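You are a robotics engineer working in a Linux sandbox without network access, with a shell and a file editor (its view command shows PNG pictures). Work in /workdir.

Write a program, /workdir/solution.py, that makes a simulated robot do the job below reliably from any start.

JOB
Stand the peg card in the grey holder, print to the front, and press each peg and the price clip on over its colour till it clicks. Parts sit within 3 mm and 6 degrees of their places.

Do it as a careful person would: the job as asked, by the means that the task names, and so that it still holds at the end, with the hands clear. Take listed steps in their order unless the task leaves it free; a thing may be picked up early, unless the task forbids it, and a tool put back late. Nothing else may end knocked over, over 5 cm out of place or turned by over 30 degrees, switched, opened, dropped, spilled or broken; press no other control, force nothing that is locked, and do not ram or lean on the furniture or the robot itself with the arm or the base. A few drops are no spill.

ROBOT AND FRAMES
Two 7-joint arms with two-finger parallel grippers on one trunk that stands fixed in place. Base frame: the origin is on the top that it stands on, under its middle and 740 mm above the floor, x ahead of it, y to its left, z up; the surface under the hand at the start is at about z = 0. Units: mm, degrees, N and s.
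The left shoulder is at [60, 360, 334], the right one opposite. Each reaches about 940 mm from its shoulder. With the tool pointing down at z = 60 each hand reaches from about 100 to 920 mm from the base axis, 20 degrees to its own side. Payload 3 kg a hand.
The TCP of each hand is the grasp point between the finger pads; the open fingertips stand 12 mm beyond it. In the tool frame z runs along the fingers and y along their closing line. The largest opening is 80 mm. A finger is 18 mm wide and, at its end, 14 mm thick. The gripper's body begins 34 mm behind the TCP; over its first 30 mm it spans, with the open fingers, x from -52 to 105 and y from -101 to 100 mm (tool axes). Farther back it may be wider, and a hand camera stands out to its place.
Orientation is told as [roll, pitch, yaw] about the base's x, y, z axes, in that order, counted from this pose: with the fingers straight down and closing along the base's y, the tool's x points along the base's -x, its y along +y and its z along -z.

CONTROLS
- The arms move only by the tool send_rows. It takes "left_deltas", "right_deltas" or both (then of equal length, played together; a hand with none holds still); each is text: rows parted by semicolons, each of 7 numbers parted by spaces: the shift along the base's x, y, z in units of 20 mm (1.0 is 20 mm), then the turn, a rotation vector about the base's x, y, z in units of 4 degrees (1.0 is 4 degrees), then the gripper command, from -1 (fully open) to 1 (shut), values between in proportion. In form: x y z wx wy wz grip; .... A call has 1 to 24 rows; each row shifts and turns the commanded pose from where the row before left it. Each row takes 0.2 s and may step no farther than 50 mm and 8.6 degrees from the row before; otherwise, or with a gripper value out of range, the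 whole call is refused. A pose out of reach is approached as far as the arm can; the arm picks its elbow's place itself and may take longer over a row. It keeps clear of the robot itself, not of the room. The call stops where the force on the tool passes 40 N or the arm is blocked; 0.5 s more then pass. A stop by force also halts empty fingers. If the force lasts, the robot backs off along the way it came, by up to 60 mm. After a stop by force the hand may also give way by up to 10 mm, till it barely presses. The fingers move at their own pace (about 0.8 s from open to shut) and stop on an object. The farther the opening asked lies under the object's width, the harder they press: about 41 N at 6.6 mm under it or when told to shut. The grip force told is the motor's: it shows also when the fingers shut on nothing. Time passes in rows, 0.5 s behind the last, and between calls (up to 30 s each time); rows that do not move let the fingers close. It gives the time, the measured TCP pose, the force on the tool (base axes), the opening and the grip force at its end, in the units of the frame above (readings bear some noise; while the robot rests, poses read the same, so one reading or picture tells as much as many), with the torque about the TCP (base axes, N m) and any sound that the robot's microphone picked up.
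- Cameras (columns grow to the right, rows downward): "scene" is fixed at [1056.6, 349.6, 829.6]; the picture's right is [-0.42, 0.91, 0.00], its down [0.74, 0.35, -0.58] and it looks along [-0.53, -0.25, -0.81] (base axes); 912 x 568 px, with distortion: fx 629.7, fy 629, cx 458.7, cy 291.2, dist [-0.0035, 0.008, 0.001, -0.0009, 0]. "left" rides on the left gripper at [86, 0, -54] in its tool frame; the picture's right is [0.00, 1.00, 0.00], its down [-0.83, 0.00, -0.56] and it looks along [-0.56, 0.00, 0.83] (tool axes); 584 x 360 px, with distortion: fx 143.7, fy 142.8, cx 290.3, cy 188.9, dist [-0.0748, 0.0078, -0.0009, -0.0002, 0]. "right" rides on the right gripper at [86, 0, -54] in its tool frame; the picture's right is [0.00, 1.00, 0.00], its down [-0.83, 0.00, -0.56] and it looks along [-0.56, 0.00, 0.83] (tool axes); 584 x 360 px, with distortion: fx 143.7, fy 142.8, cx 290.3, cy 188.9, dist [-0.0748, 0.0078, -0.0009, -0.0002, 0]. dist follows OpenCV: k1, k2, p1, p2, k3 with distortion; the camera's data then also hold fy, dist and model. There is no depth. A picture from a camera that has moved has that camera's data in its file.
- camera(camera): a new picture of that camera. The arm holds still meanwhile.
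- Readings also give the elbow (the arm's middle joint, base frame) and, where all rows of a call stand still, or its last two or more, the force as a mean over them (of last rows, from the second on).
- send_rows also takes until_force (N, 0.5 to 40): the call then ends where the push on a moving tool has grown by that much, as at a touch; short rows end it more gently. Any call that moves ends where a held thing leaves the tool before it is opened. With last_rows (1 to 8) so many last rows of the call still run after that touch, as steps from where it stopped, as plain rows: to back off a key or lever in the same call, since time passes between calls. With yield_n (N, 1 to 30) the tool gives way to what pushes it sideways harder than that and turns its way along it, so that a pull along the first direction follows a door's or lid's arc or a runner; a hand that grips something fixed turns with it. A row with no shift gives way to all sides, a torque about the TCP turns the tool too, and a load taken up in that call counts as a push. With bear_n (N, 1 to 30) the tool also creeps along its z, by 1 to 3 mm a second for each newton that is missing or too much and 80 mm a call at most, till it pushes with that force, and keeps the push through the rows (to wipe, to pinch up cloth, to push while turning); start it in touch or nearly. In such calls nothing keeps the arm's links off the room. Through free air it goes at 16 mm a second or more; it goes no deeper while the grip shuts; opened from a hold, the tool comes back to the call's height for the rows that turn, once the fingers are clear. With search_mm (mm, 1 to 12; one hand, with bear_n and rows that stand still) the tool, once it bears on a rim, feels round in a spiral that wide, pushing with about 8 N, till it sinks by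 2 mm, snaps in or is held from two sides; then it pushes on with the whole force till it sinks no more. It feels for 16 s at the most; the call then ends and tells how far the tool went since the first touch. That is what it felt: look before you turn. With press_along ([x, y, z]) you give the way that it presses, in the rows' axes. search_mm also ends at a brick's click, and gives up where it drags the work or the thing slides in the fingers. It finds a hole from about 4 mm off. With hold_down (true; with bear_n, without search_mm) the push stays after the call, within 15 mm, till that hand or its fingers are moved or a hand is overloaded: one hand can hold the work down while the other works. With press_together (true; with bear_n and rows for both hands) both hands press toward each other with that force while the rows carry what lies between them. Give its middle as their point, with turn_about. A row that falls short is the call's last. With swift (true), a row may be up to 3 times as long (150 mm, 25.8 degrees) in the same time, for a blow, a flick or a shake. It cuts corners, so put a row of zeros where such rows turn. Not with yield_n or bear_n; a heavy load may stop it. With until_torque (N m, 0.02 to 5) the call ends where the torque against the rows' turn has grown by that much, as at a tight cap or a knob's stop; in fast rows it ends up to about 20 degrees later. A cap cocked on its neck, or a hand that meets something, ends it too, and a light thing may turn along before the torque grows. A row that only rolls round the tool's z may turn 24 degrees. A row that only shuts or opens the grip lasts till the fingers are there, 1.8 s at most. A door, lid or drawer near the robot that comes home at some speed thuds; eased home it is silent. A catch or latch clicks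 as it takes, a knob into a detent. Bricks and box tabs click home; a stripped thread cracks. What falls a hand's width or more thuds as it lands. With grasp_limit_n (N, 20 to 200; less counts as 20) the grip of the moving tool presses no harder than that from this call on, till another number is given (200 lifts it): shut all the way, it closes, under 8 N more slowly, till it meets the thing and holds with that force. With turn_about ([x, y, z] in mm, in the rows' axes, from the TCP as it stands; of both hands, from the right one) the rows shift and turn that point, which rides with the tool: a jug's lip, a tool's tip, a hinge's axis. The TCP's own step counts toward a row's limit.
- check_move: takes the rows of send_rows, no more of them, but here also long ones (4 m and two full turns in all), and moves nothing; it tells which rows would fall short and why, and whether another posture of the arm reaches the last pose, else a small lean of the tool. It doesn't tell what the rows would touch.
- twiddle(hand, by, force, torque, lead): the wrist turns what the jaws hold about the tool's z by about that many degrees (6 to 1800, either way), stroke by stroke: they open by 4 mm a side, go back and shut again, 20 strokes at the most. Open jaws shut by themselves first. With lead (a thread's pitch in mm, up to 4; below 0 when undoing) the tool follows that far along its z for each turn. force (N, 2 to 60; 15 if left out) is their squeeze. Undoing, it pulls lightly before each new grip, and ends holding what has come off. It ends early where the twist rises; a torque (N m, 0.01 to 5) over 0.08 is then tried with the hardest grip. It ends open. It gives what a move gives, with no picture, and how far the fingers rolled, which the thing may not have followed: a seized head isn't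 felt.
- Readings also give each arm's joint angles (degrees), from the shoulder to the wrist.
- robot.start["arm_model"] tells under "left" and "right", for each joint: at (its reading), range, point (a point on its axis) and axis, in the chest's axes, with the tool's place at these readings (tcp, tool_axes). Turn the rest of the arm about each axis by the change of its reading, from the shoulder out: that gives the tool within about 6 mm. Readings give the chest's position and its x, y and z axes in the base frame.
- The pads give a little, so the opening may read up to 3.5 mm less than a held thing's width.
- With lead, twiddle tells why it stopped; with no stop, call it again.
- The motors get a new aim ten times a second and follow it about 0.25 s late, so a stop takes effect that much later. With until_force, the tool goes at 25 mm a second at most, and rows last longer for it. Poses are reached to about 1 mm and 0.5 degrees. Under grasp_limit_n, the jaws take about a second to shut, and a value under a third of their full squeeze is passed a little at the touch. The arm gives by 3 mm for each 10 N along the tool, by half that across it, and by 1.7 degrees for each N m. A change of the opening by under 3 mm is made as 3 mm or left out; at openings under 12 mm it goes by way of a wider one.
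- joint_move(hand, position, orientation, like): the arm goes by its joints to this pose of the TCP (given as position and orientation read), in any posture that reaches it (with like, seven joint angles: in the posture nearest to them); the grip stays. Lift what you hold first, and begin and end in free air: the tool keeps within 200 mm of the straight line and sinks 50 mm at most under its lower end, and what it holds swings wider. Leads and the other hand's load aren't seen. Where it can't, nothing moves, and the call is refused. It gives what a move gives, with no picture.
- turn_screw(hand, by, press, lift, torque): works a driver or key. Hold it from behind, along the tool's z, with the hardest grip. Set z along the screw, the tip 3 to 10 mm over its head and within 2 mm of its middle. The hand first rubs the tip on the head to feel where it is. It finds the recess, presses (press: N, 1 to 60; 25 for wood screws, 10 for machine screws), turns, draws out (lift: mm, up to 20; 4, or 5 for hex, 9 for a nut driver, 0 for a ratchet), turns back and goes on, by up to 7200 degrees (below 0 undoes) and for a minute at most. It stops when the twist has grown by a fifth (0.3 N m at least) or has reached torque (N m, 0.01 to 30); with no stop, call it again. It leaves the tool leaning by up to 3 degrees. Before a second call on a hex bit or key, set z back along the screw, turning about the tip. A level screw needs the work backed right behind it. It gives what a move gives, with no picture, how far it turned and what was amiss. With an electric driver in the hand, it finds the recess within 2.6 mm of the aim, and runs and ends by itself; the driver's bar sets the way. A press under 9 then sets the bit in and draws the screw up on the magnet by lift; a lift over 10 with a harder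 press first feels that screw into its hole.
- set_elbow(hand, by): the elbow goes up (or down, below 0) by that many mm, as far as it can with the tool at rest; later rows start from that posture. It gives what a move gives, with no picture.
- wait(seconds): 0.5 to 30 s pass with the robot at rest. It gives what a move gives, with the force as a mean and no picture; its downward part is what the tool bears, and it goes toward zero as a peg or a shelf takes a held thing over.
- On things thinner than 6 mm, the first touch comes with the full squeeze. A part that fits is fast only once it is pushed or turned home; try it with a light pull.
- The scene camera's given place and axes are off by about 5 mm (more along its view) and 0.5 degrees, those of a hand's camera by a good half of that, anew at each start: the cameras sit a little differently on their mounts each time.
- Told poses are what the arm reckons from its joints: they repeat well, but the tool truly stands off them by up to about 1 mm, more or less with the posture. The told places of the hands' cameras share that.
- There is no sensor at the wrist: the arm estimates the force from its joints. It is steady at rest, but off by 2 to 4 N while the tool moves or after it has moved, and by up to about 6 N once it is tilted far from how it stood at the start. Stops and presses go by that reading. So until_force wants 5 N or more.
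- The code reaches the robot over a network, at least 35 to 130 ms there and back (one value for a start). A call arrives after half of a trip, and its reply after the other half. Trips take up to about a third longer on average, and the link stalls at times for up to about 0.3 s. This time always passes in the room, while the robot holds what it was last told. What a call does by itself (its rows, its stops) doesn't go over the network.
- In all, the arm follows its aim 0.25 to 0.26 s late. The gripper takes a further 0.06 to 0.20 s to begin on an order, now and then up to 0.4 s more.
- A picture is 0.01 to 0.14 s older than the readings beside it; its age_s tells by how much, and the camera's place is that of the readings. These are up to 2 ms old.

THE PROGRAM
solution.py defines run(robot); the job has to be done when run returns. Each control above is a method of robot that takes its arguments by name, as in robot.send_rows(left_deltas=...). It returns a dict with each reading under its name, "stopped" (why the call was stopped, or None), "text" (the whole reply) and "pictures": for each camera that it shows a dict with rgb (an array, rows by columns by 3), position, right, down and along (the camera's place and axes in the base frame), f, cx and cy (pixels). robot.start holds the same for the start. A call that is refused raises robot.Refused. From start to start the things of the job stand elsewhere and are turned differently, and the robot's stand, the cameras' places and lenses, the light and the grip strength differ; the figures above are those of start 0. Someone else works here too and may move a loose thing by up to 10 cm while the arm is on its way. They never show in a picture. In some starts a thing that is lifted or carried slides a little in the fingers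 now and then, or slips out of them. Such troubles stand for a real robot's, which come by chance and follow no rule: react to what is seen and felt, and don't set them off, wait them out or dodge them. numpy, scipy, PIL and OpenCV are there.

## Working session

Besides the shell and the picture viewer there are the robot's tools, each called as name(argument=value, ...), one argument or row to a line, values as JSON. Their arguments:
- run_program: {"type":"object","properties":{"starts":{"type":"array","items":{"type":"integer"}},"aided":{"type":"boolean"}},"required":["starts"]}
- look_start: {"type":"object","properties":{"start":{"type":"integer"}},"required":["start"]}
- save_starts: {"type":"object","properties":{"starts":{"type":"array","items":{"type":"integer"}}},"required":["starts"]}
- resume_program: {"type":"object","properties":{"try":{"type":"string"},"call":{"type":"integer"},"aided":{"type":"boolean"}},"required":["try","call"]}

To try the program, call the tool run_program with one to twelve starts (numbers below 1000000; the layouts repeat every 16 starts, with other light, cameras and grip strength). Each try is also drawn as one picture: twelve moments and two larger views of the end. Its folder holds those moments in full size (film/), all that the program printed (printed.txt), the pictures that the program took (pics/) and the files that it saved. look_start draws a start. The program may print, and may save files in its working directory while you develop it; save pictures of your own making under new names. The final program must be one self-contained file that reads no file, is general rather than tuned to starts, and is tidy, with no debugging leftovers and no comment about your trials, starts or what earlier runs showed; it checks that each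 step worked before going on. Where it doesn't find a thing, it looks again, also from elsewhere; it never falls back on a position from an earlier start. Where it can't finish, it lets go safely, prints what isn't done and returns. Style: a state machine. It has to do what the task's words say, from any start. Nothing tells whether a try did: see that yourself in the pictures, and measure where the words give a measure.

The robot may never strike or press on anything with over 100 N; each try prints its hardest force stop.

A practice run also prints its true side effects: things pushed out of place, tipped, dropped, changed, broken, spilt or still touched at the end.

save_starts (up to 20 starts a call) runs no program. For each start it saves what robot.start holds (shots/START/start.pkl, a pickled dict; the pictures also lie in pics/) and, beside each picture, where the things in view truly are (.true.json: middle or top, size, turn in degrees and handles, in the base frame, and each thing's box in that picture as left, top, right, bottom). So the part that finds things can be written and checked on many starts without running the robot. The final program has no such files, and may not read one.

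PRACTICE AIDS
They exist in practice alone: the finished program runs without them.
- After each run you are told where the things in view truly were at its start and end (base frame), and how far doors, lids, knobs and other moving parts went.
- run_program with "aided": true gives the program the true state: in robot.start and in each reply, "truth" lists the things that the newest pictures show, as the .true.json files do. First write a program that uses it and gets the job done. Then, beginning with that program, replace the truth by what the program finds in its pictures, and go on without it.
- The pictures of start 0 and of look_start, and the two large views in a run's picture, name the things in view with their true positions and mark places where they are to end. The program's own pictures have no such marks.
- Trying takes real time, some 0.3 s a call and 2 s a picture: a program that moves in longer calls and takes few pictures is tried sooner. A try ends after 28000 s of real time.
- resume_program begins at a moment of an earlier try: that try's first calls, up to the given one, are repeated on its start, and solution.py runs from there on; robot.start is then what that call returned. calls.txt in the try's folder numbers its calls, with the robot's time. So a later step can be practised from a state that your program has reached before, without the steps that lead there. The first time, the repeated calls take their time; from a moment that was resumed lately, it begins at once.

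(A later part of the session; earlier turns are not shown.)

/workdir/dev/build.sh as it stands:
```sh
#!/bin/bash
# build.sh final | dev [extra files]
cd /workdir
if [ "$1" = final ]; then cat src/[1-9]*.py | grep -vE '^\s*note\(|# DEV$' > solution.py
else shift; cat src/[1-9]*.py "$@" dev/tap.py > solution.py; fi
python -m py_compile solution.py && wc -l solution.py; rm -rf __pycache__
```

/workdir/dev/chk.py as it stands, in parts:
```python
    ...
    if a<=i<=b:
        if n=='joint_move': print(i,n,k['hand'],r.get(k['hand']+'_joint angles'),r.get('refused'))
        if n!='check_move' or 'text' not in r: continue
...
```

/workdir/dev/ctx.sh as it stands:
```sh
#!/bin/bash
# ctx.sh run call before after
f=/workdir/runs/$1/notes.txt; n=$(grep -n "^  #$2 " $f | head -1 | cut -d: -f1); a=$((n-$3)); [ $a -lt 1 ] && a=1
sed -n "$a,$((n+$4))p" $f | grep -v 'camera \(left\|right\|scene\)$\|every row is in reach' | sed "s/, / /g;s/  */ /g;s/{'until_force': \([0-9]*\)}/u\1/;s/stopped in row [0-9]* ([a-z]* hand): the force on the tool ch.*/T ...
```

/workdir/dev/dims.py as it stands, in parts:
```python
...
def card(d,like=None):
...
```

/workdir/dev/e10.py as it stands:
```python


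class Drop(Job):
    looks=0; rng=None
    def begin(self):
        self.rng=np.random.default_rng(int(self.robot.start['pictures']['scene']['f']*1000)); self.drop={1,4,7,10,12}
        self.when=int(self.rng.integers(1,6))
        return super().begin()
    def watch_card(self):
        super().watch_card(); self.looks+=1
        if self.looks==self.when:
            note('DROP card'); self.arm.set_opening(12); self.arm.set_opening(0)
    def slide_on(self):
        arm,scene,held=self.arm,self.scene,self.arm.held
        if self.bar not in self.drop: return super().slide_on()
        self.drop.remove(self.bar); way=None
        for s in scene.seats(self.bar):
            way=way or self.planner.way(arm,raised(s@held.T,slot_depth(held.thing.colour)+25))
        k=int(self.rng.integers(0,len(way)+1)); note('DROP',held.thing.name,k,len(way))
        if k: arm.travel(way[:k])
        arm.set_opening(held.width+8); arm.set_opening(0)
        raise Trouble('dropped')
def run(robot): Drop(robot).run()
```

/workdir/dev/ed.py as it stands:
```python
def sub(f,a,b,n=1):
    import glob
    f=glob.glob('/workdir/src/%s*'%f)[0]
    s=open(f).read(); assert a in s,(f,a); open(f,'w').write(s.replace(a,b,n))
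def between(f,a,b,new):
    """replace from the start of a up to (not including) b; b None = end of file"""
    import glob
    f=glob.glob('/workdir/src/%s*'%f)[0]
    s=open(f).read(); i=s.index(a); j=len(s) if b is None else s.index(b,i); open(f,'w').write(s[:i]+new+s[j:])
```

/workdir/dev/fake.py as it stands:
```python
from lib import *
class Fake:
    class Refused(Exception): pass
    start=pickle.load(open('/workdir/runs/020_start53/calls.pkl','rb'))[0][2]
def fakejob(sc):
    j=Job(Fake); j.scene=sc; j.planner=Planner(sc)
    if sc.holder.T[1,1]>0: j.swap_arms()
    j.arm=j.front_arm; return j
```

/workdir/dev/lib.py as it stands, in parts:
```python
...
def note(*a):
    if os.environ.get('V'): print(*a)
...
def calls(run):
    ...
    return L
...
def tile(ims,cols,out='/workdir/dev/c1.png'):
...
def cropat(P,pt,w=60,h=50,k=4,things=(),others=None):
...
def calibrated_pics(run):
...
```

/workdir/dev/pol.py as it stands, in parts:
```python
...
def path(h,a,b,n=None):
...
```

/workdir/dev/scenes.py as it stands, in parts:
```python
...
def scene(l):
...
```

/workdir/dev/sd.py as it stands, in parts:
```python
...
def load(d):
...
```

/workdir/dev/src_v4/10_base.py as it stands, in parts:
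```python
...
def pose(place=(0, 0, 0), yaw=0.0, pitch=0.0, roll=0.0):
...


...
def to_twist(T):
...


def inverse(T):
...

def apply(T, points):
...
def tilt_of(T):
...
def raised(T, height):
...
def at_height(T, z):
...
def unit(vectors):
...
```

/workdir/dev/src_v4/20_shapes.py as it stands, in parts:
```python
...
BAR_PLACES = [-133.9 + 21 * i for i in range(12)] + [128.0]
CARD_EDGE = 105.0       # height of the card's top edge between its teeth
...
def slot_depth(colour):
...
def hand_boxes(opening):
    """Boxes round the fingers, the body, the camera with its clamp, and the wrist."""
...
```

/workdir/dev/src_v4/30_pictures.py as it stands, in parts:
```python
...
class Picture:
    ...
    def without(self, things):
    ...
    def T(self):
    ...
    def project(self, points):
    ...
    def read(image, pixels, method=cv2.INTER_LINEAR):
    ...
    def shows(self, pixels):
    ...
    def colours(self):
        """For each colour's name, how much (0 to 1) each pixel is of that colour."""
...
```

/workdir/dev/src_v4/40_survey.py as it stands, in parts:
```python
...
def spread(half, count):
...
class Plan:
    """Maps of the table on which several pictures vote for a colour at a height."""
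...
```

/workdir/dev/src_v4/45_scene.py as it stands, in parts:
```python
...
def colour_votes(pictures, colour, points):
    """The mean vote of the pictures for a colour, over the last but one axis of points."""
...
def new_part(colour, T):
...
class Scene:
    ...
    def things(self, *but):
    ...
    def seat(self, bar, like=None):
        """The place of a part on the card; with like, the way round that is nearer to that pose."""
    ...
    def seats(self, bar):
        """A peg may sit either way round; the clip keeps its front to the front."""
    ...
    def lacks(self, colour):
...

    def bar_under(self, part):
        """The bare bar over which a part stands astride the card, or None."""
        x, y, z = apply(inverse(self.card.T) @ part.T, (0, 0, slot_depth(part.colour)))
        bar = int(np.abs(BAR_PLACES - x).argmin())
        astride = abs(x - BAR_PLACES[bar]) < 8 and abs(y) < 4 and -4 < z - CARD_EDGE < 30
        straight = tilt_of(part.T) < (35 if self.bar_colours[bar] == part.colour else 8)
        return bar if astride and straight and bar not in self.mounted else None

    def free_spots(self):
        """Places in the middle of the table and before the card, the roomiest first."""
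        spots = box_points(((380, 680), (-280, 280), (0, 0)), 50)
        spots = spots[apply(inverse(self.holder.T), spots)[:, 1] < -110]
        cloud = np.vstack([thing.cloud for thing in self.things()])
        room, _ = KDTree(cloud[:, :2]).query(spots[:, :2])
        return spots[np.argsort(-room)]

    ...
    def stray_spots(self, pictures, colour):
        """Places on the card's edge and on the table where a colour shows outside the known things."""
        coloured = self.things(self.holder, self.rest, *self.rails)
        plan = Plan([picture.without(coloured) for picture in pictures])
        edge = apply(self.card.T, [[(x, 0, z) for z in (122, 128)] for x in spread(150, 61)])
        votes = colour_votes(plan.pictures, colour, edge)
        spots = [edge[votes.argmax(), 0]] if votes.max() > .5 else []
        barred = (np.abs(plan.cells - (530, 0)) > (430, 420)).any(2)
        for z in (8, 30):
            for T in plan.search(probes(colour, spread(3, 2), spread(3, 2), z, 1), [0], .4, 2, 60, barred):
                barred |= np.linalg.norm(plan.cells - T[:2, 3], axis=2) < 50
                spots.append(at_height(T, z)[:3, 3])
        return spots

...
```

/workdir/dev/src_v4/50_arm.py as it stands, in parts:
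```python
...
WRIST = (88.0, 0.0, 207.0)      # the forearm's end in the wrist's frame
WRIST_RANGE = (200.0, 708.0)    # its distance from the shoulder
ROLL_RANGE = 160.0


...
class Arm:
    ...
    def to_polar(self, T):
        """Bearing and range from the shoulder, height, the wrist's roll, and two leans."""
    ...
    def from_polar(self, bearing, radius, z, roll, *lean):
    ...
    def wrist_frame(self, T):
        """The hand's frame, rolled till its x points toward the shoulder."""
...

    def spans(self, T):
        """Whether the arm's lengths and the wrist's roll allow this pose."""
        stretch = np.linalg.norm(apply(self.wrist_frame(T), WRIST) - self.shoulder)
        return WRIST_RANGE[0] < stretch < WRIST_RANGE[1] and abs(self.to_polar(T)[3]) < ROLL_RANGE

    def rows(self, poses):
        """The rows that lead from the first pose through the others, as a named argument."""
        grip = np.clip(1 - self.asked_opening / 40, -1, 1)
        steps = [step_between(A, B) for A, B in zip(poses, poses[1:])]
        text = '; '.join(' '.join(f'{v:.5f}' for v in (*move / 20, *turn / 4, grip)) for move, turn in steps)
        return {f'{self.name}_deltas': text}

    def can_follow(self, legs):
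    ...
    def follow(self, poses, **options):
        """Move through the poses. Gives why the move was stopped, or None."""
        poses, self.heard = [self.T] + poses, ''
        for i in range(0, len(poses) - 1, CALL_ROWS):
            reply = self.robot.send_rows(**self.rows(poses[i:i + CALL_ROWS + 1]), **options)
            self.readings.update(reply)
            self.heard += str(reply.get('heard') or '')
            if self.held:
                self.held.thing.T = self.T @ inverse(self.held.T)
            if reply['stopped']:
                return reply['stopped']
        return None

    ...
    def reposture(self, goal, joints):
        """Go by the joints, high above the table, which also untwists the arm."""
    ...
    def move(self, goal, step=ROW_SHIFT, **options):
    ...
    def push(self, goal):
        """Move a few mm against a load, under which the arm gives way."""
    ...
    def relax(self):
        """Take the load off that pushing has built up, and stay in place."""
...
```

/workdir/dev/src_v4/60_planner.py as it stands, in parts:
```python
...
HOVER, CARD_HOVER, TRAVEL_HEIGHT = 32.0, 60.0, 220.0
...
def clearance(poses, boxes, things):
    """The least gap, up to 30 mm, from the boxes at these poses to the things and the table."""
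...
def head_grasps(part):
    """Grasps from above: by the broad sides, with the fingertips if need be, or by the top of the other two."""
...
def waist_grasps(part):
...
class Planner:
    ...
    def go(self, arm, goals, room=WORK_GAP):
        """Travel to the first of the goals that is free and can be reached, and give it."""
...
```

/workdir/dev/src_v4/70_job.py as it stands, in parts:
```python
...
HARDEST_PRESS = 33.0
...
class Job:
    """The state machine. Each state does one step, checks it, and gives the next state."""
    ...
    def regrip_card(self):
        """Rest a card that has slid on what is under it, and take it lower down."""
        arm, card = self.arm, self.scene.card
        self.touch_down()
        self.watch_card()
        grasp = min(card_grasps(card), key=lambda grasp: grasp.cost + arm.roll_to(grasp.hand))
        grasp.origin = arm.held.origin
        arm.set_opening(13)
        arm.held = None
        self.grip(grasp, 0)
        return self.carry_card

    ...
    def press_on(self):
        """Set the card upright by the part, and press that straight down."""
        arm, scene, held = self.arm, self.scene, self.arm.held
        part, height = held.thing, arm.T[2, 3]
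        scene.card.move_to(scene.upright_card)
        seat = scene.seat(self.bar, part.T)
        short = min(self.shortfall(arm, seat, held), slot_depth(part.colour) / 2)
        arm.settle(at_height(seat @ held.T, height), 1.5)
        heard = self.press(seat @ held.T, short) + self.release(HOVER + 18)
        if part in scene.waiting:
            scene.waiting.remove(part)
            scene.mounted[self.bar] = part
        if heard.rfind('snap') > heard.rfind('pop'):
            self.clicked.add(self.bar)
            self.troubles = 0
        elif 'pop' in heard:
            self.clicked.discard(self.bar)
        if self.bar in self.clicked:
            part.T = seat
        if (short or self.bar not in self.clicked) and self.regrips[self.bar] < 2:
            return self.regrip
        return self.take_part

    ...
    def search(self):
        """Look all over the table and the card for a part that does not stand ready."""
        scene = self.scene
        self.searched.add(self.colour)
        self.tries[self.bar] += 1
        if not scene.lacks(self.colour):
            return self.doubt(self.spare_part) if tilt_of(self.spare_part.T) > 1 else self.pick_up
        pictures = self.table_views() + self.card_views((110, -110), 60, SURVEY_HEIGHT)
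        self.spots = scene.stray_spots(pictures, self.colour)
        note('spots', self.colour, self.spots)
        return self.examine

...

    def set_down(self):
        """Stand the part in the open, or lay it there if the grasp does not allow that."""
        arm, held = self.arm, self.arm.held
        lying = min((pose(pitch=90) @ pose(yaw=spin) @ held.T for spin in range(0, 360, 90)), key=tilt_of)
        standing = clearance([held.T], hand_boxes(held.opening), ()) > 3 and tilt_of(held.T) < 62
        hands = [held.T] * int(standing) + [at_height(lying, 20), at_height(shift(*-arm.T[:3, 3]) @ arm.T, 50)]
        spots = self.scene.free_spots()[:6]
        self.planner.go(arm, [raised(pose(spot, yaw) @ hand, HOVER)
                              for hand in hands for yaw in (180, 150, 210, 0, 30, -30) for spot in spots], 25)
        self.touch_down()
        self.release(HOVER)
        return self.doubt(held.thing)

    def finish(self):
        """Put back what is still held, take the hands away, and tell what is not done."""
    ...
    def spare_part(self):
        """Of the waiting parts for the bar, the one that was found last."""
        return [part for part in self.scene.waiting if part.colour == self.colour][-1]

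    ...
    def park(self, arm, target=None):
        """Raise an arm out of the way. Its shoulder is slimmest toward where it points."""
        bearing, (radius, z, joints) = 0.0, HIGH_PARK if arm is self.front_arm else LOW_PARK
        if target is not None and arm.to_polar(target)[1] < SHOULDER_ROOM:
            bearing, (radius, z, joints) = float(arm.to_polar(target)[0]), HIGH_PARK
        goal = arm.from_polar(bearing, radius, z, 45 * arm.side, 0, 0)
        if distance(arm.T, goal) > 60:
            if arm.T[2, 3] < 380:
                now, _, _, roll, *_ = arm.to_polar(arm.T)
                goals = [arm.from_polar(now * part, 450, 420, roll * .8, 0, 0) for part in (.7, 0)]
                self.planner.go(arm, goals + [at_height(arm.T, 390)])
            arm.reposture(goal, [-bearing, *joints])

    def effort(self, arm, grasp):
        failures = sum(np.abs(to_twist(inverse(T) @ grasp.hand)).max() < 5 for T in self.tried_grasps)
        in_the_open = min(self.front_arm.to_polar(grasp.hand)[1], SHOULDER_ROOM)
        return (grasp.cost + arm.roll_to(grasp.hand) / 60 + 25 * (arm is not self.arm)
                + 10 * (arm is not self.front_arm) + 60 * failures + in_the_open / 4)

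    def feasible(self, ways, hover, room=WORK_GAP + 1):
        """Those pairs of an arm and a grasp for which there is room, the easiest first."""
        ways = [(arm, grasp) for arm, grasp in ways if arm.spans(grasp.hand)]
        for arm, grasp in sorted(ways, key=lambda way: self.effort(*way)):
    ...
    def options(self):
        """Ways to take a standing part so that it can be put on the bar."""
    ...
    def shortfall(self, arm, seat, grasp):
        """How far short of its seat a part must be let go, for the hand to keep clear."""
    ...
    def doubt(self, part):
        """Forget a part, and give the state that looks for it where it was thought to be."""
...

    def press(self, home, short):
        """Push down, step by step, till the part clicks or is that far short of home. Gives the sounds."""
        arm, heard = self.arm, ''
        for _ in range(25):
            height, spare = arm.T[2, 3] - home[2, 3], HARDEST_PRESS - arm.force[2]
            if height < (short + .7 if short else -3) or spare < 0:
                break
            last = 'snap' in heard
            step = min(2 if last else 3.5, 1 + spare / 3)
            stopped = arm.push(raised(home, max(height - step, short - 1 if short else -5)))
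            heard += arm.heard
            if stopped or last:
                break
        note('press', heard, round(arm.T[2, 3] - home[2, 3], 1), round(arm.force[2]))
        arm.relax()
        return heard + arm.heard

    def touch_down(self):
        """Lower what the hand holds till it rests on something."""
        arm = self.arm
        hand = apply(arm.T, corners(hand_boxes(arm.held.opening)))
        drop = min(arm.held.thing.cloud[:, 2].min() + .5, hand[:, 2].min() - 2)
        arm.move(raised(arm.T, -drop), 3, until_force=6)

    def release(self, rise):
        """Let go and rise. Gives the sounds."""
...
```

```bash
cd /workdir/dev && cat > t7.py <<'E'
from scenes import *
run='026_start1611'; P=calibrated_pics(run)
cs=[c for c in P if 231<=c<=298]; print(cs)
sc=scene(11)
for b in range(4): sc.mounted[b]=new_part(sc.bar_colours[b],sc.seat(b))
ps=[P[c] for c in cs if 250<c<=268]
for p in ps[-1:]: print([(t['name'],t['centre'],t['tilt'],t['yaw']) for t in p.truth if t['name']=='red peg'])
print(sc.stray_spots(ps,'red'))
col=sc.things(sc.holder,sc.rest,*sc.rails); W=[p.without(col) for p in ps]
edge = apply(sc.card.T, [[(x, 0, z) for z in (122, 128)] for x in range(-60,-10,5)])
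for w,p in zip(W,ps): print(p.call,w.shows(w.project(edge)).sum(1),w.read(w.colours['red'],w.project(edge)).mean(1))
tile([cropat(p,(460,-50,125),50,40,3) for p in ps],3)
E
python t7.py; grep "^survey" ../runs/026_start1611/notes.txt | sed -n 3p | cut -c1-700
```

```text
[231, 240, 243, 246, 249, 253, 256, 259, 262, 265, 268, 269, 276, 279, 282, 285, 288, 296]
[('red peg', [367.0, -50.0, 109.0], 0, 1.0), ('red peg', [744.0, -184.0, 46.0], 0, -9.0), ('red peg', [457.0, -50.0, 112.0], 26, 0.0)]
[]
253 [0 0 0 0 0 0 0 0 0 0] [0.   0.25 0.92 0.88 0.37 0.   0.   0.   0.   0.  ]
256 [0 1 1 1 1 1 1 1 1 1] [0.88 1.   0.93 0.11 0.   0.   0.   0.   0.   0.  ]
259 [0 0 0 0 1 1 1 1 1 1] [1.   1.   1.   1.   0.81 0.   0.   0.   0.   0.  ]
262 [0 0 0 0 0 0 0 0 0 0] [0. 0. 0. 0. 0. 0. 0. 0. 0. 0.]
265 [0 0 0 0 0 0 0 0 0 0] [1.   1.   1.   1.   1.   1.   0.56 0.28 0.18 0.1 ]
268 [0 0 0 0 0 0 0 0 0 0] [0.67 1.   1.   0.95 0.03 0.   0.   0.   0.   0.  ]
survey [ 0.34  3.13  0.38  0.55 -0.22  0.05] [('holder', [500.5, -50.6]), ('card', [501.1, -49.2]), ('card rest', [531.7, 67.8]), ('leaflet', [612.6, 196.2]), ('rail', [691.7, -175.7]), ('rail', [343.4, -139.6]), ('rail', [742.2, -48.3]), ('blue peg', [638.2, -167.9]), ('green peg', [780.2, -189.2]), ('red peg', [745.1, -184.2]), ('blue peg', [394.9, -155.3]), ('yellow peg', [324.5, -134.1]), ('green peg', [292.1, -124.0]), ('yellow peg', [360.5, -144.7]), ('price clip', [741.3, -48.4]), ('red peg', [367.2, -49.9]), ('yellow peg', [388.2, -49.8]), ('green peg', [409.2, -49.8]), ('blue peg', [430.2, -49.8])]
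```

View /workdir/dev/c1.png

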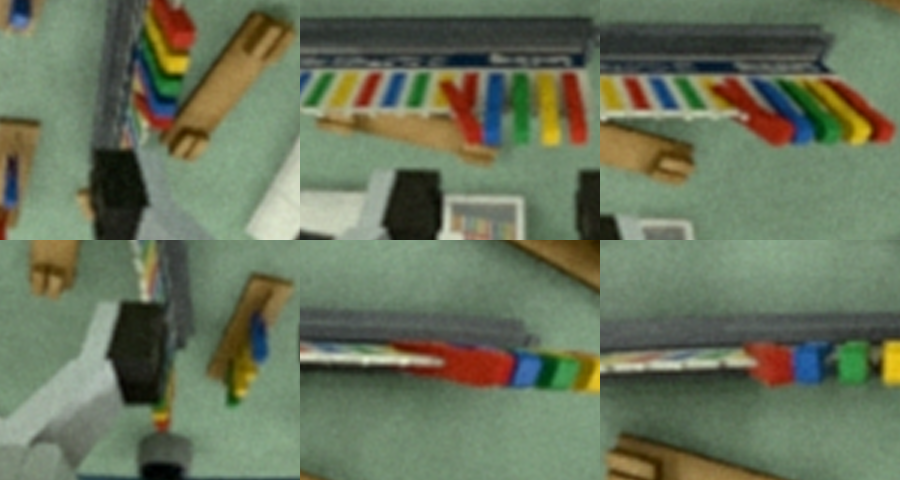

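```bash
cd /workdir && grep -A6 "DROP red" runs/026_start1613/notes.txt | cut -c1-150; grep -A5 "DROP blue" runs/026_start49/notes.txt | cut -c1-150; grep -E "^(press|STATE regrip|final 4 )" runs/026_start1613/notes.txt | tr '\n' ';' | cut -c1-1500; echo; grep -A5 "DROP price" runs/026_start51/notes.txt | cut -c1-150; grep -E "^(press)" runs/026_start51/notes.txt | tail -3; grep -ho "  [a-z, ]*\(snap\|pop\|thud\|click\)[a-z, ]*" runs/02[4-6]*/notes.txt | sort | uniq -c
```

```text
DROP red peg 14 15
  #381 t549 r [501.4, -49.2, 221.3] [-0.1, 0.2, -0.3] F [0.4, -0.6, 1.2] w 16.1 27.9   
  #382 t550 r [501.3, -49.2, 221.0] [-0.2, 0.2, -0.3] F [0.4, -0.6, 1.3] w 24.1 0.0  snap 
  #383 t551 r [501.3, -49.3, 221.9] [-0.2, 0.2, -0.3] F [0.1, -0.7, 1.3] w 0.0 21.0   
TROUBLE dropped
STATE recover 4
  #384 camera scene
DROP blue peg 13 13
  #417 t536 r [514.3, -49.8, 197.6] [0.1, 9.9, 0.2] F [-1.1, 2.3, 0.0] w 15.7 43.0   
  #418 t538 r [514.3, -49.6, 197.6] [0.1, 9.9, 0.2] F [-1.3, 2.3, 0.1] w 23.8 0.0  snap 
  #419 t539 r [514.3, -49.7, 197.5] [0.0, 9.9, 0.2] F [-1.3, 2.3, 0.1] w 0.0 33.1   
TROUBLE dropped
STATE recover 7
STATE regrip_card None;STATE regrip_card None;press snap -1.6 20;press snap -0.3 22;press snap -0.2 19;press snap 0.0 16;STATE regrip 4;final 4 False 0.89 [-0.85 -0.05 -0.43 -1.3   1.87  0.24];press  -1.4 33;STATE regrip 4;final 4 False 0.9 [-0.02  0.56 -0.67 -0.32  2.5   0.12];press  -1.9 35;press snap -0.2 22;press snap -0.3 19;STATE regrip 7;press snap -0.3 18;press snap -0.3 19;press snap -0.8 18;press snap -0.1 22;press snap -0.8 15;press snap -0.9 24;final 4 False 0.89 [ 0.2  -0.05  0.08 -0.12  3.01  0.05];STATE regrip 4;final 4 False 0.88 [ 0.25  0.01  0.46 -0.42  3.04  0.13];press  -0.2 33;final 4 False 0.87 [ 0.21 -0.2  -0.04 -0.14  2.6   0.02];STATE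 regrip 4;final 4 False 0.92 [ 0.2  -0.18 -0.34 -0.43  2.56 -0.01];press  -14.0 12;final 4 False 0.9 [-0.4   0.15 -0.38 -0.3   0.98 -0.02];STATE regrip 6;press  -1.8 34;final 4 False 0.91 [-0.48  0.08 -0.19 -0.42  1.   -0.04];

DROP price clip 9 11
  #780 t1124 r [678.0, -101.1, 182.4] [-0.1, 18.1, 179.9] F [-0.9, 2.5, -1.8] w 10.6 44.6   
  #781 t1126 r [678.0, -100.8, 182.2] [-0.1, 18.1, 180.0] F [-0.8, 2.6, -1.7] w 18.6 0.0   
  #782 t1127 r [678.0, -100.8, 182.1] [-0.1, 18.1, 180.0] F [-0.8, 2.6, -1.7] w 0.0 33.9   
TROUBLE dropped
STATE recover 12
press snap -0.3 25
press snap -0.7 18
press snap -0.2 18
      1   pop 
      1   pop, pop 
    132   snap 
      2   snap, snap 
     12   thud 
      1   thud stopped in row 
```

```bash
cd /workdir && grep -B14 -A4 "^press  -14.0" runs/026_start1613/notes.txt | cut -c1-150; dev/ctx.sh 026_start51 564 3 1 170
```

```text
  #850 check every row is in reach
  #851 t1159 r [501.7, -50.5, 174.5] [-0.2, 2.4, 0.3] F [-1.3, -0.1, 1.0] w 32.5 0.0   
  #852 t1160 r [502.5, -49.5, 166.5] [0.0, 2.6, 0.0] F [-0.8, 0.0, 0.4] w 32.5 0.1   
  #853 t1163 r [501.7, -50.0, 124.2] [0.0, 2.6, 0.0] F [0.8, 0.2, -0.6] w 32.5 0.0 {'until_force': 9}  
  #854 t1164 r [501.7, -50.0, 124.3] [0.0, 2.6, -0.1] F [0.8, 0.2, -0.4] w 16.4 27.8   
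STATE press_on 4
  #855 t1165 r [500.2, -50.1, 124.4] [-0.1, 0.1, -0.1] F [0.2, 1.3, -1.2] w 16.4 28.2   
  #856 t1166 r [500.5, -48.7, 124.2] [-0.3, 0.1, 0.0] F [-4.2, -1.1, 8.5] w 16.4 27.8   
  #857 t1167 r [501.3, -48.1, 123.8] [0.1, -0.3, -0.4] F [-5.2, -0.5, 14.7] w 16.4 28.5   
  #858 t1168 r [501.4, -48.6, 123.7] [0.6, -0.4, -0.3] F [-4.7, -0.4, 20.0] w 16.4 27.8   
  #859 t1169 r [501.7, -48.8, 123.5] [0.1, -0.3, -0.2] F [-5.3, 0.3, 27.5] w 16.4 28.3   
  #860 t1170 r [502.2, -49.5, 123.5] [0.3, -0.2, -0.1] F [-3.9, -0.8, 30.9] w 16.4 27.7   
  #861 t1171 r [502.3, -49.0, 123.0] [-0.1, -0.5, -0.1] F [0.0, -1.2, 32.7] w 16.4 27.9   
  #862 t1172 r [498.6, -51.6, 110.3] [-0.2, 0.8, -0.6] F [1.9, 0.0, 11.5] w 16.1 28.7   
press  -14.0 12
  #863 t1173 r [498.7, -51.5, 110.4] [-0.2, 0.8, -0.6] F [-1.3, -0.2, 2.6] w 15.7 28.3   
  #864 t1174 r [498.7, -51.5, 109.4] [-0.2, 0.8, -0.6] F [-0.3, 0.3, -0.2] w 31.8 0.0   
  #865 t1175 r [498.5, -51.5, 159.9] [-0.2, 0.8, -0.6] F [1.0, -0.6, -1.3] w 31.8 0.1   
STATE take_part 4
 #562 t825 r [324.6 -281.4 48.6] [2.8 0.7 179.5] F [0.6 0.4 -0.2] w 32.7 0.0 
loose [ -9.96 0.53 55.41 -0. -90. -0. ] 210.96228827957128
 #563 t826 r [323.8 -281.4 40.2] [2.8 0.7 179.5] F [-0.9 0.4 0.2] w 32.7 0.1 
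 #564 t828 r [324.7 -280.9 29.4] [3.3 0.2 179.0] F [-0.3 0.1 0.9] w 32.7 0.1 u9 
TROUBLE the fingers do not get down to the blue peg
```

```bash
cd /workdir && python - <<'E'
import sys; sys.path.insert(0,'dev')
from ed import *
sub('50',"ROLL_RANGE = 160.0\n","""UPPER_ARM, FOREARM = 326.6, 392.8
ELBOW_OFFSET = 12.1             # by so many degrees the forearm's axis passes over the elbow
ROLL_RANGE, LEAST_BEND = 160.0, 3.0
""")
between('50',"    def spans(self, T):","    def rows(self",'''    def spans(self, T):
        """Whether the arm's lengths allow this pose, with the wrist neither rolled too far nor straight."""
        x, y, z = apply(self.wrist_frame(T), WRIST) - self.shoulder
        stretch = np.linalg.norm([x, y, z])
        if not WRIST_RANGE[0] < stretch < WRIST_RANGE[1]:
            return False
        fold = np.arccos((stretch ** 2 + FOREARM ** 2 - UPPER_ARM ** 2) / (2 * stretch * FOREARM))
        outward_lean = np.arctan2(T[:2, 2] @ unit([x, y]), T[2, 2])
        bend = 90 - ELBOW_OFFSET + np.degrees(np.arcsin(z / stretch) - fold + outward_lean)
        return bend > LEAST_BEND and abs(self.to_polar(T)[3]) < ROLL_RANGE

''')
between('70',"    def set_down(self):","        self.touch_down()\n        self.release(HOVER)",'''    def set_down(self):
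        """Stand the part in the open. If the grasp does not allow that, lay it so that the next one will."""
        arm, held, things = self.arm, self.arm.held, self.scene.things(self.arm.held.thing)
        places = [pose(spot, arm.to_polar(pose(spot))[0] + turn)
                  for turn in sorted(range(-180, 180, 30), key=abs) for spot in self.scene.free_spots()[:10]]
        can_stand = clearance([held.T], hand_boxes(held.opening), ()) > 3 and tilt_of(held.T) < 62
        lying = min((pose(pitch=90) @ pose(yaw=spin) @ held.T for spin in range(0, 360, 90)), key=tilt_of)
        retake = pose((22, 0, 28), 0, 45)
        goals = [place @ held.T for place in places if can_stand]
        goals += [place @ at_height(lying, 20) for place in places
                  if arm.spans(place @ retake) and clearance([place @ retake], hand_boxes(36), things) > 12]
        goals += [pose(place[:3, 3] - arm.T[:3, 3]) @ raised(arm.T, 50) for place in places[:10]]
        self.planner.go(arm, [raised(goal, HOVER) for goal in goals], 25)
''')
between('70',"            if arm.T[2, 3] < 380:","    def effort",'''            if arm.T[2, 3] < 380:
                self.rise(arm)
            arm.reposture(goal, [-bearing, *joints])

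    def rise(self, arm):
        """Go high up and toward the arm's own side; failing that, straight up as far as it gets."""
        bearing, _, _, roll, *_ = arm.to_polar(arm.T)
        try:
            self.planner.go(arm, [arm.from_polar(bearing * share, 450, 420, roll * .8, 0, 0) for share in (.7, 0)])
        except Trouble:
            arm.move(at_height(arm.T, 420), 20)
            if arm.T[2, 3] < TRAVEL_HEIGHT:
                raise

''')
between('45',"        coloured = self.things(self.holder","        barred = (np.abs(plan.cells",'''        taken = [BAR_PLACES[bar] for bar, part in self.mounted.items() if part.colour == colour]
        xs = [x for x in spread(150, 61) if all(abs(x - other) > 14 for other in taken)]
        edge = apply(self.card.T, [[(x, 0, z) for z in (120, 128)] for x in xs])
        votes = colour_votes(pictures, colour, edge)
        spots = [edge[votes.argmax(), 0]] if votes.max() > .55 else []
        coloured = self.things(self.holder, self.rest, *self.rails)
        plan = Plan([picture.without(coloured) for picture in pictures])
''')
between('45',"    def bar_under","    def free_spots",'''    def bar_under(self, part):
        """The bare bar of its colour over which a part rides, or another on which it is fast; or None."""
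        x, y, z = apply(inverse(self.card.T) @ part.T, (0, 0, slot_depth(part.colour)))
        bar = int(np.abs(BAR_PLACES - x).argmin())
        height, tilt = (30, 35) if self.bar_colours[bar] == part.colour else (3, 8)
        astride = abs(x - BAR_PLACES[bar]) < 8 and abs(y) < 4 and -4 < z - CARD_EDGE < height
        return bar if astride and tilt_of(part.T) < tilt and bar not in self.mounted else None

''')
sub('70',"""        \"\"\"Of the waiting parts for the bar, the one that was found last.\"\"\"
        return [part for part in self.scene.waiting if part.colour == self.colour][-1]""","""        \"\"\"Of the waiting parts for the bar, the one that was found last; or None.\"\"\"
        return next((part for part in reversed(self.scene.waiting) if part.colour == self.colour), None)""")
sub('70',"        if not scene.lacks(self.colour):\n            return self.doubt(self.spare","        if self.spare_part and not scene.lacks(self.colour):\n            return self.doubt(self.spare")
between('70',"        heard = self.press(seat @ held.T, short)","        elif 'pop' in heard:",'''        seen_home = part not in scene.waiting and abs(part.T[2, 3] - seat[2, 3]) < 1.5
        heard, force = self.press(seat @ held.T, short)
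        heard += self.release(HOVER + 18)
        if part in scene.waiting:
            scene.waiting.remove(part)
            scene.mounted[self.bar] = part
        if heard.rfind('snap') > heard.rfind('pop') or seen_home and force > HARDEST_PRESS - 3:
            self.clicked.add(self.bar)
            self.troubles = 0
''')
between('70',"    def press(self","    def touch_down",'''    def press(self, home, short):
        """Push down by steps till the part clicks or is that far short of home. Gives the sounds and the force."""
        arm, heard, force = self.arm, '', 0.0
        for _ in range(25):
            height, spare = arm.T[2, 3] - home[2, 3], HARDEST_PRESS - arm.force[2]
            if height < (short + .7 if short else -3) or spare < 0:
                break
            last = 'snap' in heard
            step = min(2 if last else 3.5, 1 + spare / 3)
            stopped = arm.push(raised(home, max(height - step, short - 1 if short else -5)))
            heard, force = heard + arm.heard, max(force, arm.force[2])
            if stopped or last:
                break
        note('press', heard, round(arm.T[2, 3] - home[2, 3], 1), round(force))
        arm.relax()
        return heard + arm.heard, force

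''')
E
dev/build.sh dev dev/e10.py; cd dev; cat > t8.py <<'E'
from fake import *
# bend limit against poses actually used in normal runs
j=Job(Fake); import lib
for run in sorted(glob.glob('/workdir/runs/021*')+glob.glob('/workdir/runs/025*')):
    L=pickle.load(open(run+'/calls.pkl','rb')); bad=[]; q6=[];q5=[]
    for i,(n,k,r) in enumerate(L):
        if n!='send_rows': continue
        for a in j.arms:
            if a.name+'_deltas' in k:
                a.readings.update(r); q=r[a.name+'_joint angles']; q6.append(q[5]); q5.append(abs(q[4]))
                if not a.spans(a.T): bad.append((i,round(q[4]),round(q[5])))
    print(run[14:],min(q6),max(q5),len(bad),bad[::4][:8])
E
python t8.py
```

```text
1852 solution.py
021_start1601 6.7 78.0 13 [(203, 47, 50), (418, -68, 17), (422, -70, 16), (426, -69, 16)]
021_start1602 7.1 57.1 3 [(95, 46, 58)]
021_start3206 7.4 62.9 5 [(120, 47, 48), (125, 48, 48)]
021_start3207 6.7 55.1 0 []
021_start3208 19.0 67.3 7 [(201, 51, 56), (415, 50, 48)]
021_start3209 8.2 87.4 4 [(123, 78, 65)]
021_start3212 8.7 72.3 3 [(95, 50, 23)]
021_start3214 7.3 91.6 17 [(122, -45, 50), (356, -89, 30), (360, -88, 11), (364, -90, 8), (368, -89, 30)]
025_start1602 6.6 56.9 3 [(96, 46, 58)]
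025_start3202 6.4 158.2 8 [(96, 59, 72), (296, -157, 29)]
025_start57 7.6 74.6 3 [(195, 69, 60)]
```

```bash
cd /workdir/dev && ./ctx.sh 021_start1601 418 3 1 100; ./ctx.sh 021_start3214 356 3 1 100;  ./ctx.sh 025_start3202 296 9 1 100; cat > seq.py <<'E'
from scenes import *
from multiprocessing import Pool
def one(l):
    sc=scene(l); j=fakejob(sc); out=[]
    for j.bar in range(13):
        o=next(j.options(),None)
        if not o: out.append('NONE'); continue
        a,g=o; j.arm=a; s=min(j.shortfall(a,s,g) for s in sc.seats(j.bar)); p=g.thing
        sc.waiting.remove(p); sc.mounted[j.bar]=p; p.T=sc.seat(j.bar)
        w=next(j.feasible([(a,x) for x in waist_grasps(p)],50),None)
        out.append('%s%d%s%s'%('' if a is j.front_arm else 'B',g.cost,'s'*(s>0),'' if w and w[1].cost==0 else '(w%s)'%(w and w[1].cost)))
    return '%2d %s'%(l,' '.join(out))
if __name__=='__main__':
    for r in Pool(2).map(one,range(16)): print(r)
E
OMP_NUM_THREADS=1 python seq.py
```

```text
 #417 t492 r [629.4 -49.9 148.7] [0.5 31.8 -179.5] F [-0.7 0.6 -0.6] w 10.5 31.2 u7 
slid [ 0.44 0.45 -9.69]
STATE press_on 12
 #418 t493 r [628.5 -51.5 144.8] [-0.2 32.1 179.6] F [-0.2 2.5 -0.7] w 10.5 31.4 
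 #419 t494 r [628.3 -50.8 140.6] [-0.2 32.1 -179.9] F [-2.4 0.4 -0.4] w 10.5 31.1 
inhand 1.0 [0.01 0.1 0.34 0.07 0.3 0.06] 0.0
lean 0.89 [-0.28 0.02 0. -0.24 0. -0.14]
 #356 t440 l [423.2 49.9 189.4] [0.1 39.1 -179.9] F [0.2 0.1 -0.5] w 15.9 35.8 
 #357 t442 l [422.8 49.7 163.1] [-0.5 39.0 179.8] F [0.4 1.1 0.4] w 15.9 36.3 u7 
 #289 t326 r [462.5 -99.0 133.6] [0.1 -0.4 0.0] F [1.8 2.2 5.8] w 16.0 40.7 
 #290 t328 r [462.4 -99.2 133.5] [0.1 -0.3 0.0] F [0.2 2.2 0.3] w 32.0 0.1 
 #291 t329 r [461.8 -99.7 181.8] [0.1 -0.3 0.0] F [0.2 1.7 -1.6] w 32.0 0.1 
STATE take_part 7
 #293 t335 r [553.6 -171.3 182.1] [0.2 39.3 137.9] F [-0.7 1.3 0.4] w 32.0 0.0 
 #294 t338 r [582.6 -203.8 112.7] [-0.1 53.1 -174.8] F [1.2 0.3 0.1] w 32.0 0.0 
hover red peg 1.0 [-0.57 -0.36 -0. 0. 0. 0.01] [ 0. 0. 68.83 -80.32 0. 161.09]
 #296 t339 r [582.4 -204.6 105.1] [-0.1 53.1 -174.8] F [1.3 0.7 1.5] w 32.0 0.1 
 #297 t340 r [582.1 -203.8 80.6] [-0.1 53.1 -174.8] F [0.9 0.0 1.6] w 32.0 0.0 u9 
 0 18 0 B0 B0 B0 0 0 0 0 10 32 0 B10
 1 0 18 0 0 0 25 0 10 0 B0 B0 10 B18
 2 0 B0 B0 B0 B10 B0 0 0 70s 18 39 70s 0
 3 0 0 0 56 10 B32 B0 70s 10 70s 10 70s 18
 4 0 18 0 0 0 B0 B0 B0 B0 B0 10 0 0
 5 0 0 0 0 0 18 0 0 0 32 25 0 0
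 6 0 0 0 0 0 10 0 39 0 32 25 70s 0
 7 0 18 0 0 0 10 0 0 0 B0 B0 B0 0
 8 0 25 0 18 10 B0 B0 B70s 46 32 0 70s 18
 9 0 10 0 0 0 18 0 0 0 B0 B0 B0 B0
10 0 0 0 0 10 10 18 0 70s 25 18 B10 B0
11 0 0 0 0 0 70s 0 0 10 NONE B10 56 0
12 0 32 0 0 0 18 0 0 70s B10 B0 B53 B0
13 0 10 0 0 0 0 0 0 10 0 25 0 B0
14 10 0 B0 B0 B0 0 18 0 10 0 0 0 0
15 0 0 0 0 0 25 0 0 0 10 18 0 18
```

```bash
cd /workdir/dev && cat > t9.py <<'E'
from scenes import *
sc=scene(11); j=fakejob(sc)
for j.bar in range(9):
    a,g=next(j.options()); j.arm=a; p=g.thing; sc.waiting.remove(p); sc.mounted[j.bar]=p; p.T=sc.seat(j.bar)
j.bar=9; print([(p.name,p.T[:2,3].round()) for p in sc.waiting])
p=j.spare_part
for g in head_grasps(p):
    for a in j.arms:
        gap=j.planner.gap(a,[raised(g.hand,32),g.hand],g.opening,[p])
        if gap>1 or g.cost in(0,70): print(a.name,g.cost,to_twist(g.T).round(),a.spans(g.hand),round(a.to_polar(g.hand)[3]),round(gap,1),[j.shortfall(a,s,g) for s in sc.seats(9)])
E
python t9.py | head -30
```

```text
[('blue peg', array([ 395., -156.])), ('yellow peg', array([ 324., -134.])), ('green peg', array([ 292., -124.])), ('price clip', array([742., -48.]))]
left 0 [ 0.  0. 60.  0.  0.  0.] True 90 0.0 [0, 0]
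right 0 [ 0.  0. 60.  0.  0.  0.] True -102 0.0 [0, 0]
left 70 [ 0.  0. 71.  0.  0. 90.] False -180 1.8 [inf, 11]
right 70 [ 0.  0. 71.  0.  0. 90.] True -12 1.8 [11, inf]
left 80 [ 0.  0. 71. -8.  8. 90.] False -180 1.8 [inf, 16]
right 80 [ 0.  0. 71. -8.  8. 90.] True -12 1.8 [16, inf]
left 84 [ 0.  0. 71.  8. -8. 90.] False -180 1.8 [inf, 16]
right 84 [ 0.  0. 71.  8. -8. 90.] False -12 1.8 [16, inf]
left 88 [  0.   0.  71. -14.  14.  89.] False -180 1.8 [inf, 16]
right 88 [  0.   0.  71. -14.  14.  89.] True -12 1.8 [16, inf]
left 92 [  0.   0.  71.  14. -14.  89.] False -180 1.8 [inf, 16]
right 92 [  0.   0.  71.  14. -14.  89.] False -12 1.8 [16, inf]
left 99 [  0.   0.  71.  20. -20.  88.] False -180 1.8 [inf, 16]
right 99 [  0.   0.  71.  20. -20.  88.] False -12 1.8 [16, inf]
left 0 [  0.   0.  60.   0.   0. 180.] True -90 0.0 [0, 0]
right 0 [  0.   0.  60.   0.   0. 180.] True 78 0.0 [0, 0]
left 70 [  0.   0.  71.  -0.  -0. -90.] True 0 0.0 [11, inf]
right 70 [  0.   0.  71.  -0.  -0. -90.] False 168 0.0 [inf, 11]
left 80 [  0.   0.  71.   8.   8. -90.] True 0 1.8 [16, inf]
right 80 [  0.   0.  71.   8.   8. -90.] False 168 1.8 [inf, 16]
left 88 [  0.   0.  71.  14.  14. -89.] True 0 1.8 [16, inf]
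right 88 [  0.   0.  71.  14.  14. -89.] False 168 1.8 [inf, 16]
left 95 [  0.   0.  71.  20.  20. -88.] True 0 1.8 [16, inf]
right 95 [  0.   0.  71.  20.  20. -88.] False 168 1.8 [inf, 16]
left 102 [  0.   0.  71.  25.  25. -87.] True 0 1.8 [16, inf]
right 102 [  0.   0.  71.  25.  25. -87.] False 168 1.8 [inf, 16]
left 39 [  0.   0.  64. -60.   0. 170.] False -90 3.5 [inf, 0]
right 39 [  0.   0.  64. -60.   0. 170.] False 78 3.5 [inf, 0]
left 109 [  0.   0.  71.  31.  31. -86.] True 0 1.8 [16, inf]
```

```bash
cd /workdir/dev && python - <<'E'
s=open('seq.py').read()
s=s.replace("""    for j.bar in range(13):
        o=next(j.options(),None)
""","""    for _ in range(13):
        for j.bar in [b for b in range(13) if b not in sc.mounted]:
            o=next(j.options(),None)
            if o: break
            out.append('skip')
""")
open('seq.py','w').write(s)
E
OMP_NUM_THREADS=1 python seq.py | grep -E "skip|NONE"
```

```text
11 0 0 0 0 0 70s 0 0 10 skip B10 B80s 56 0
```

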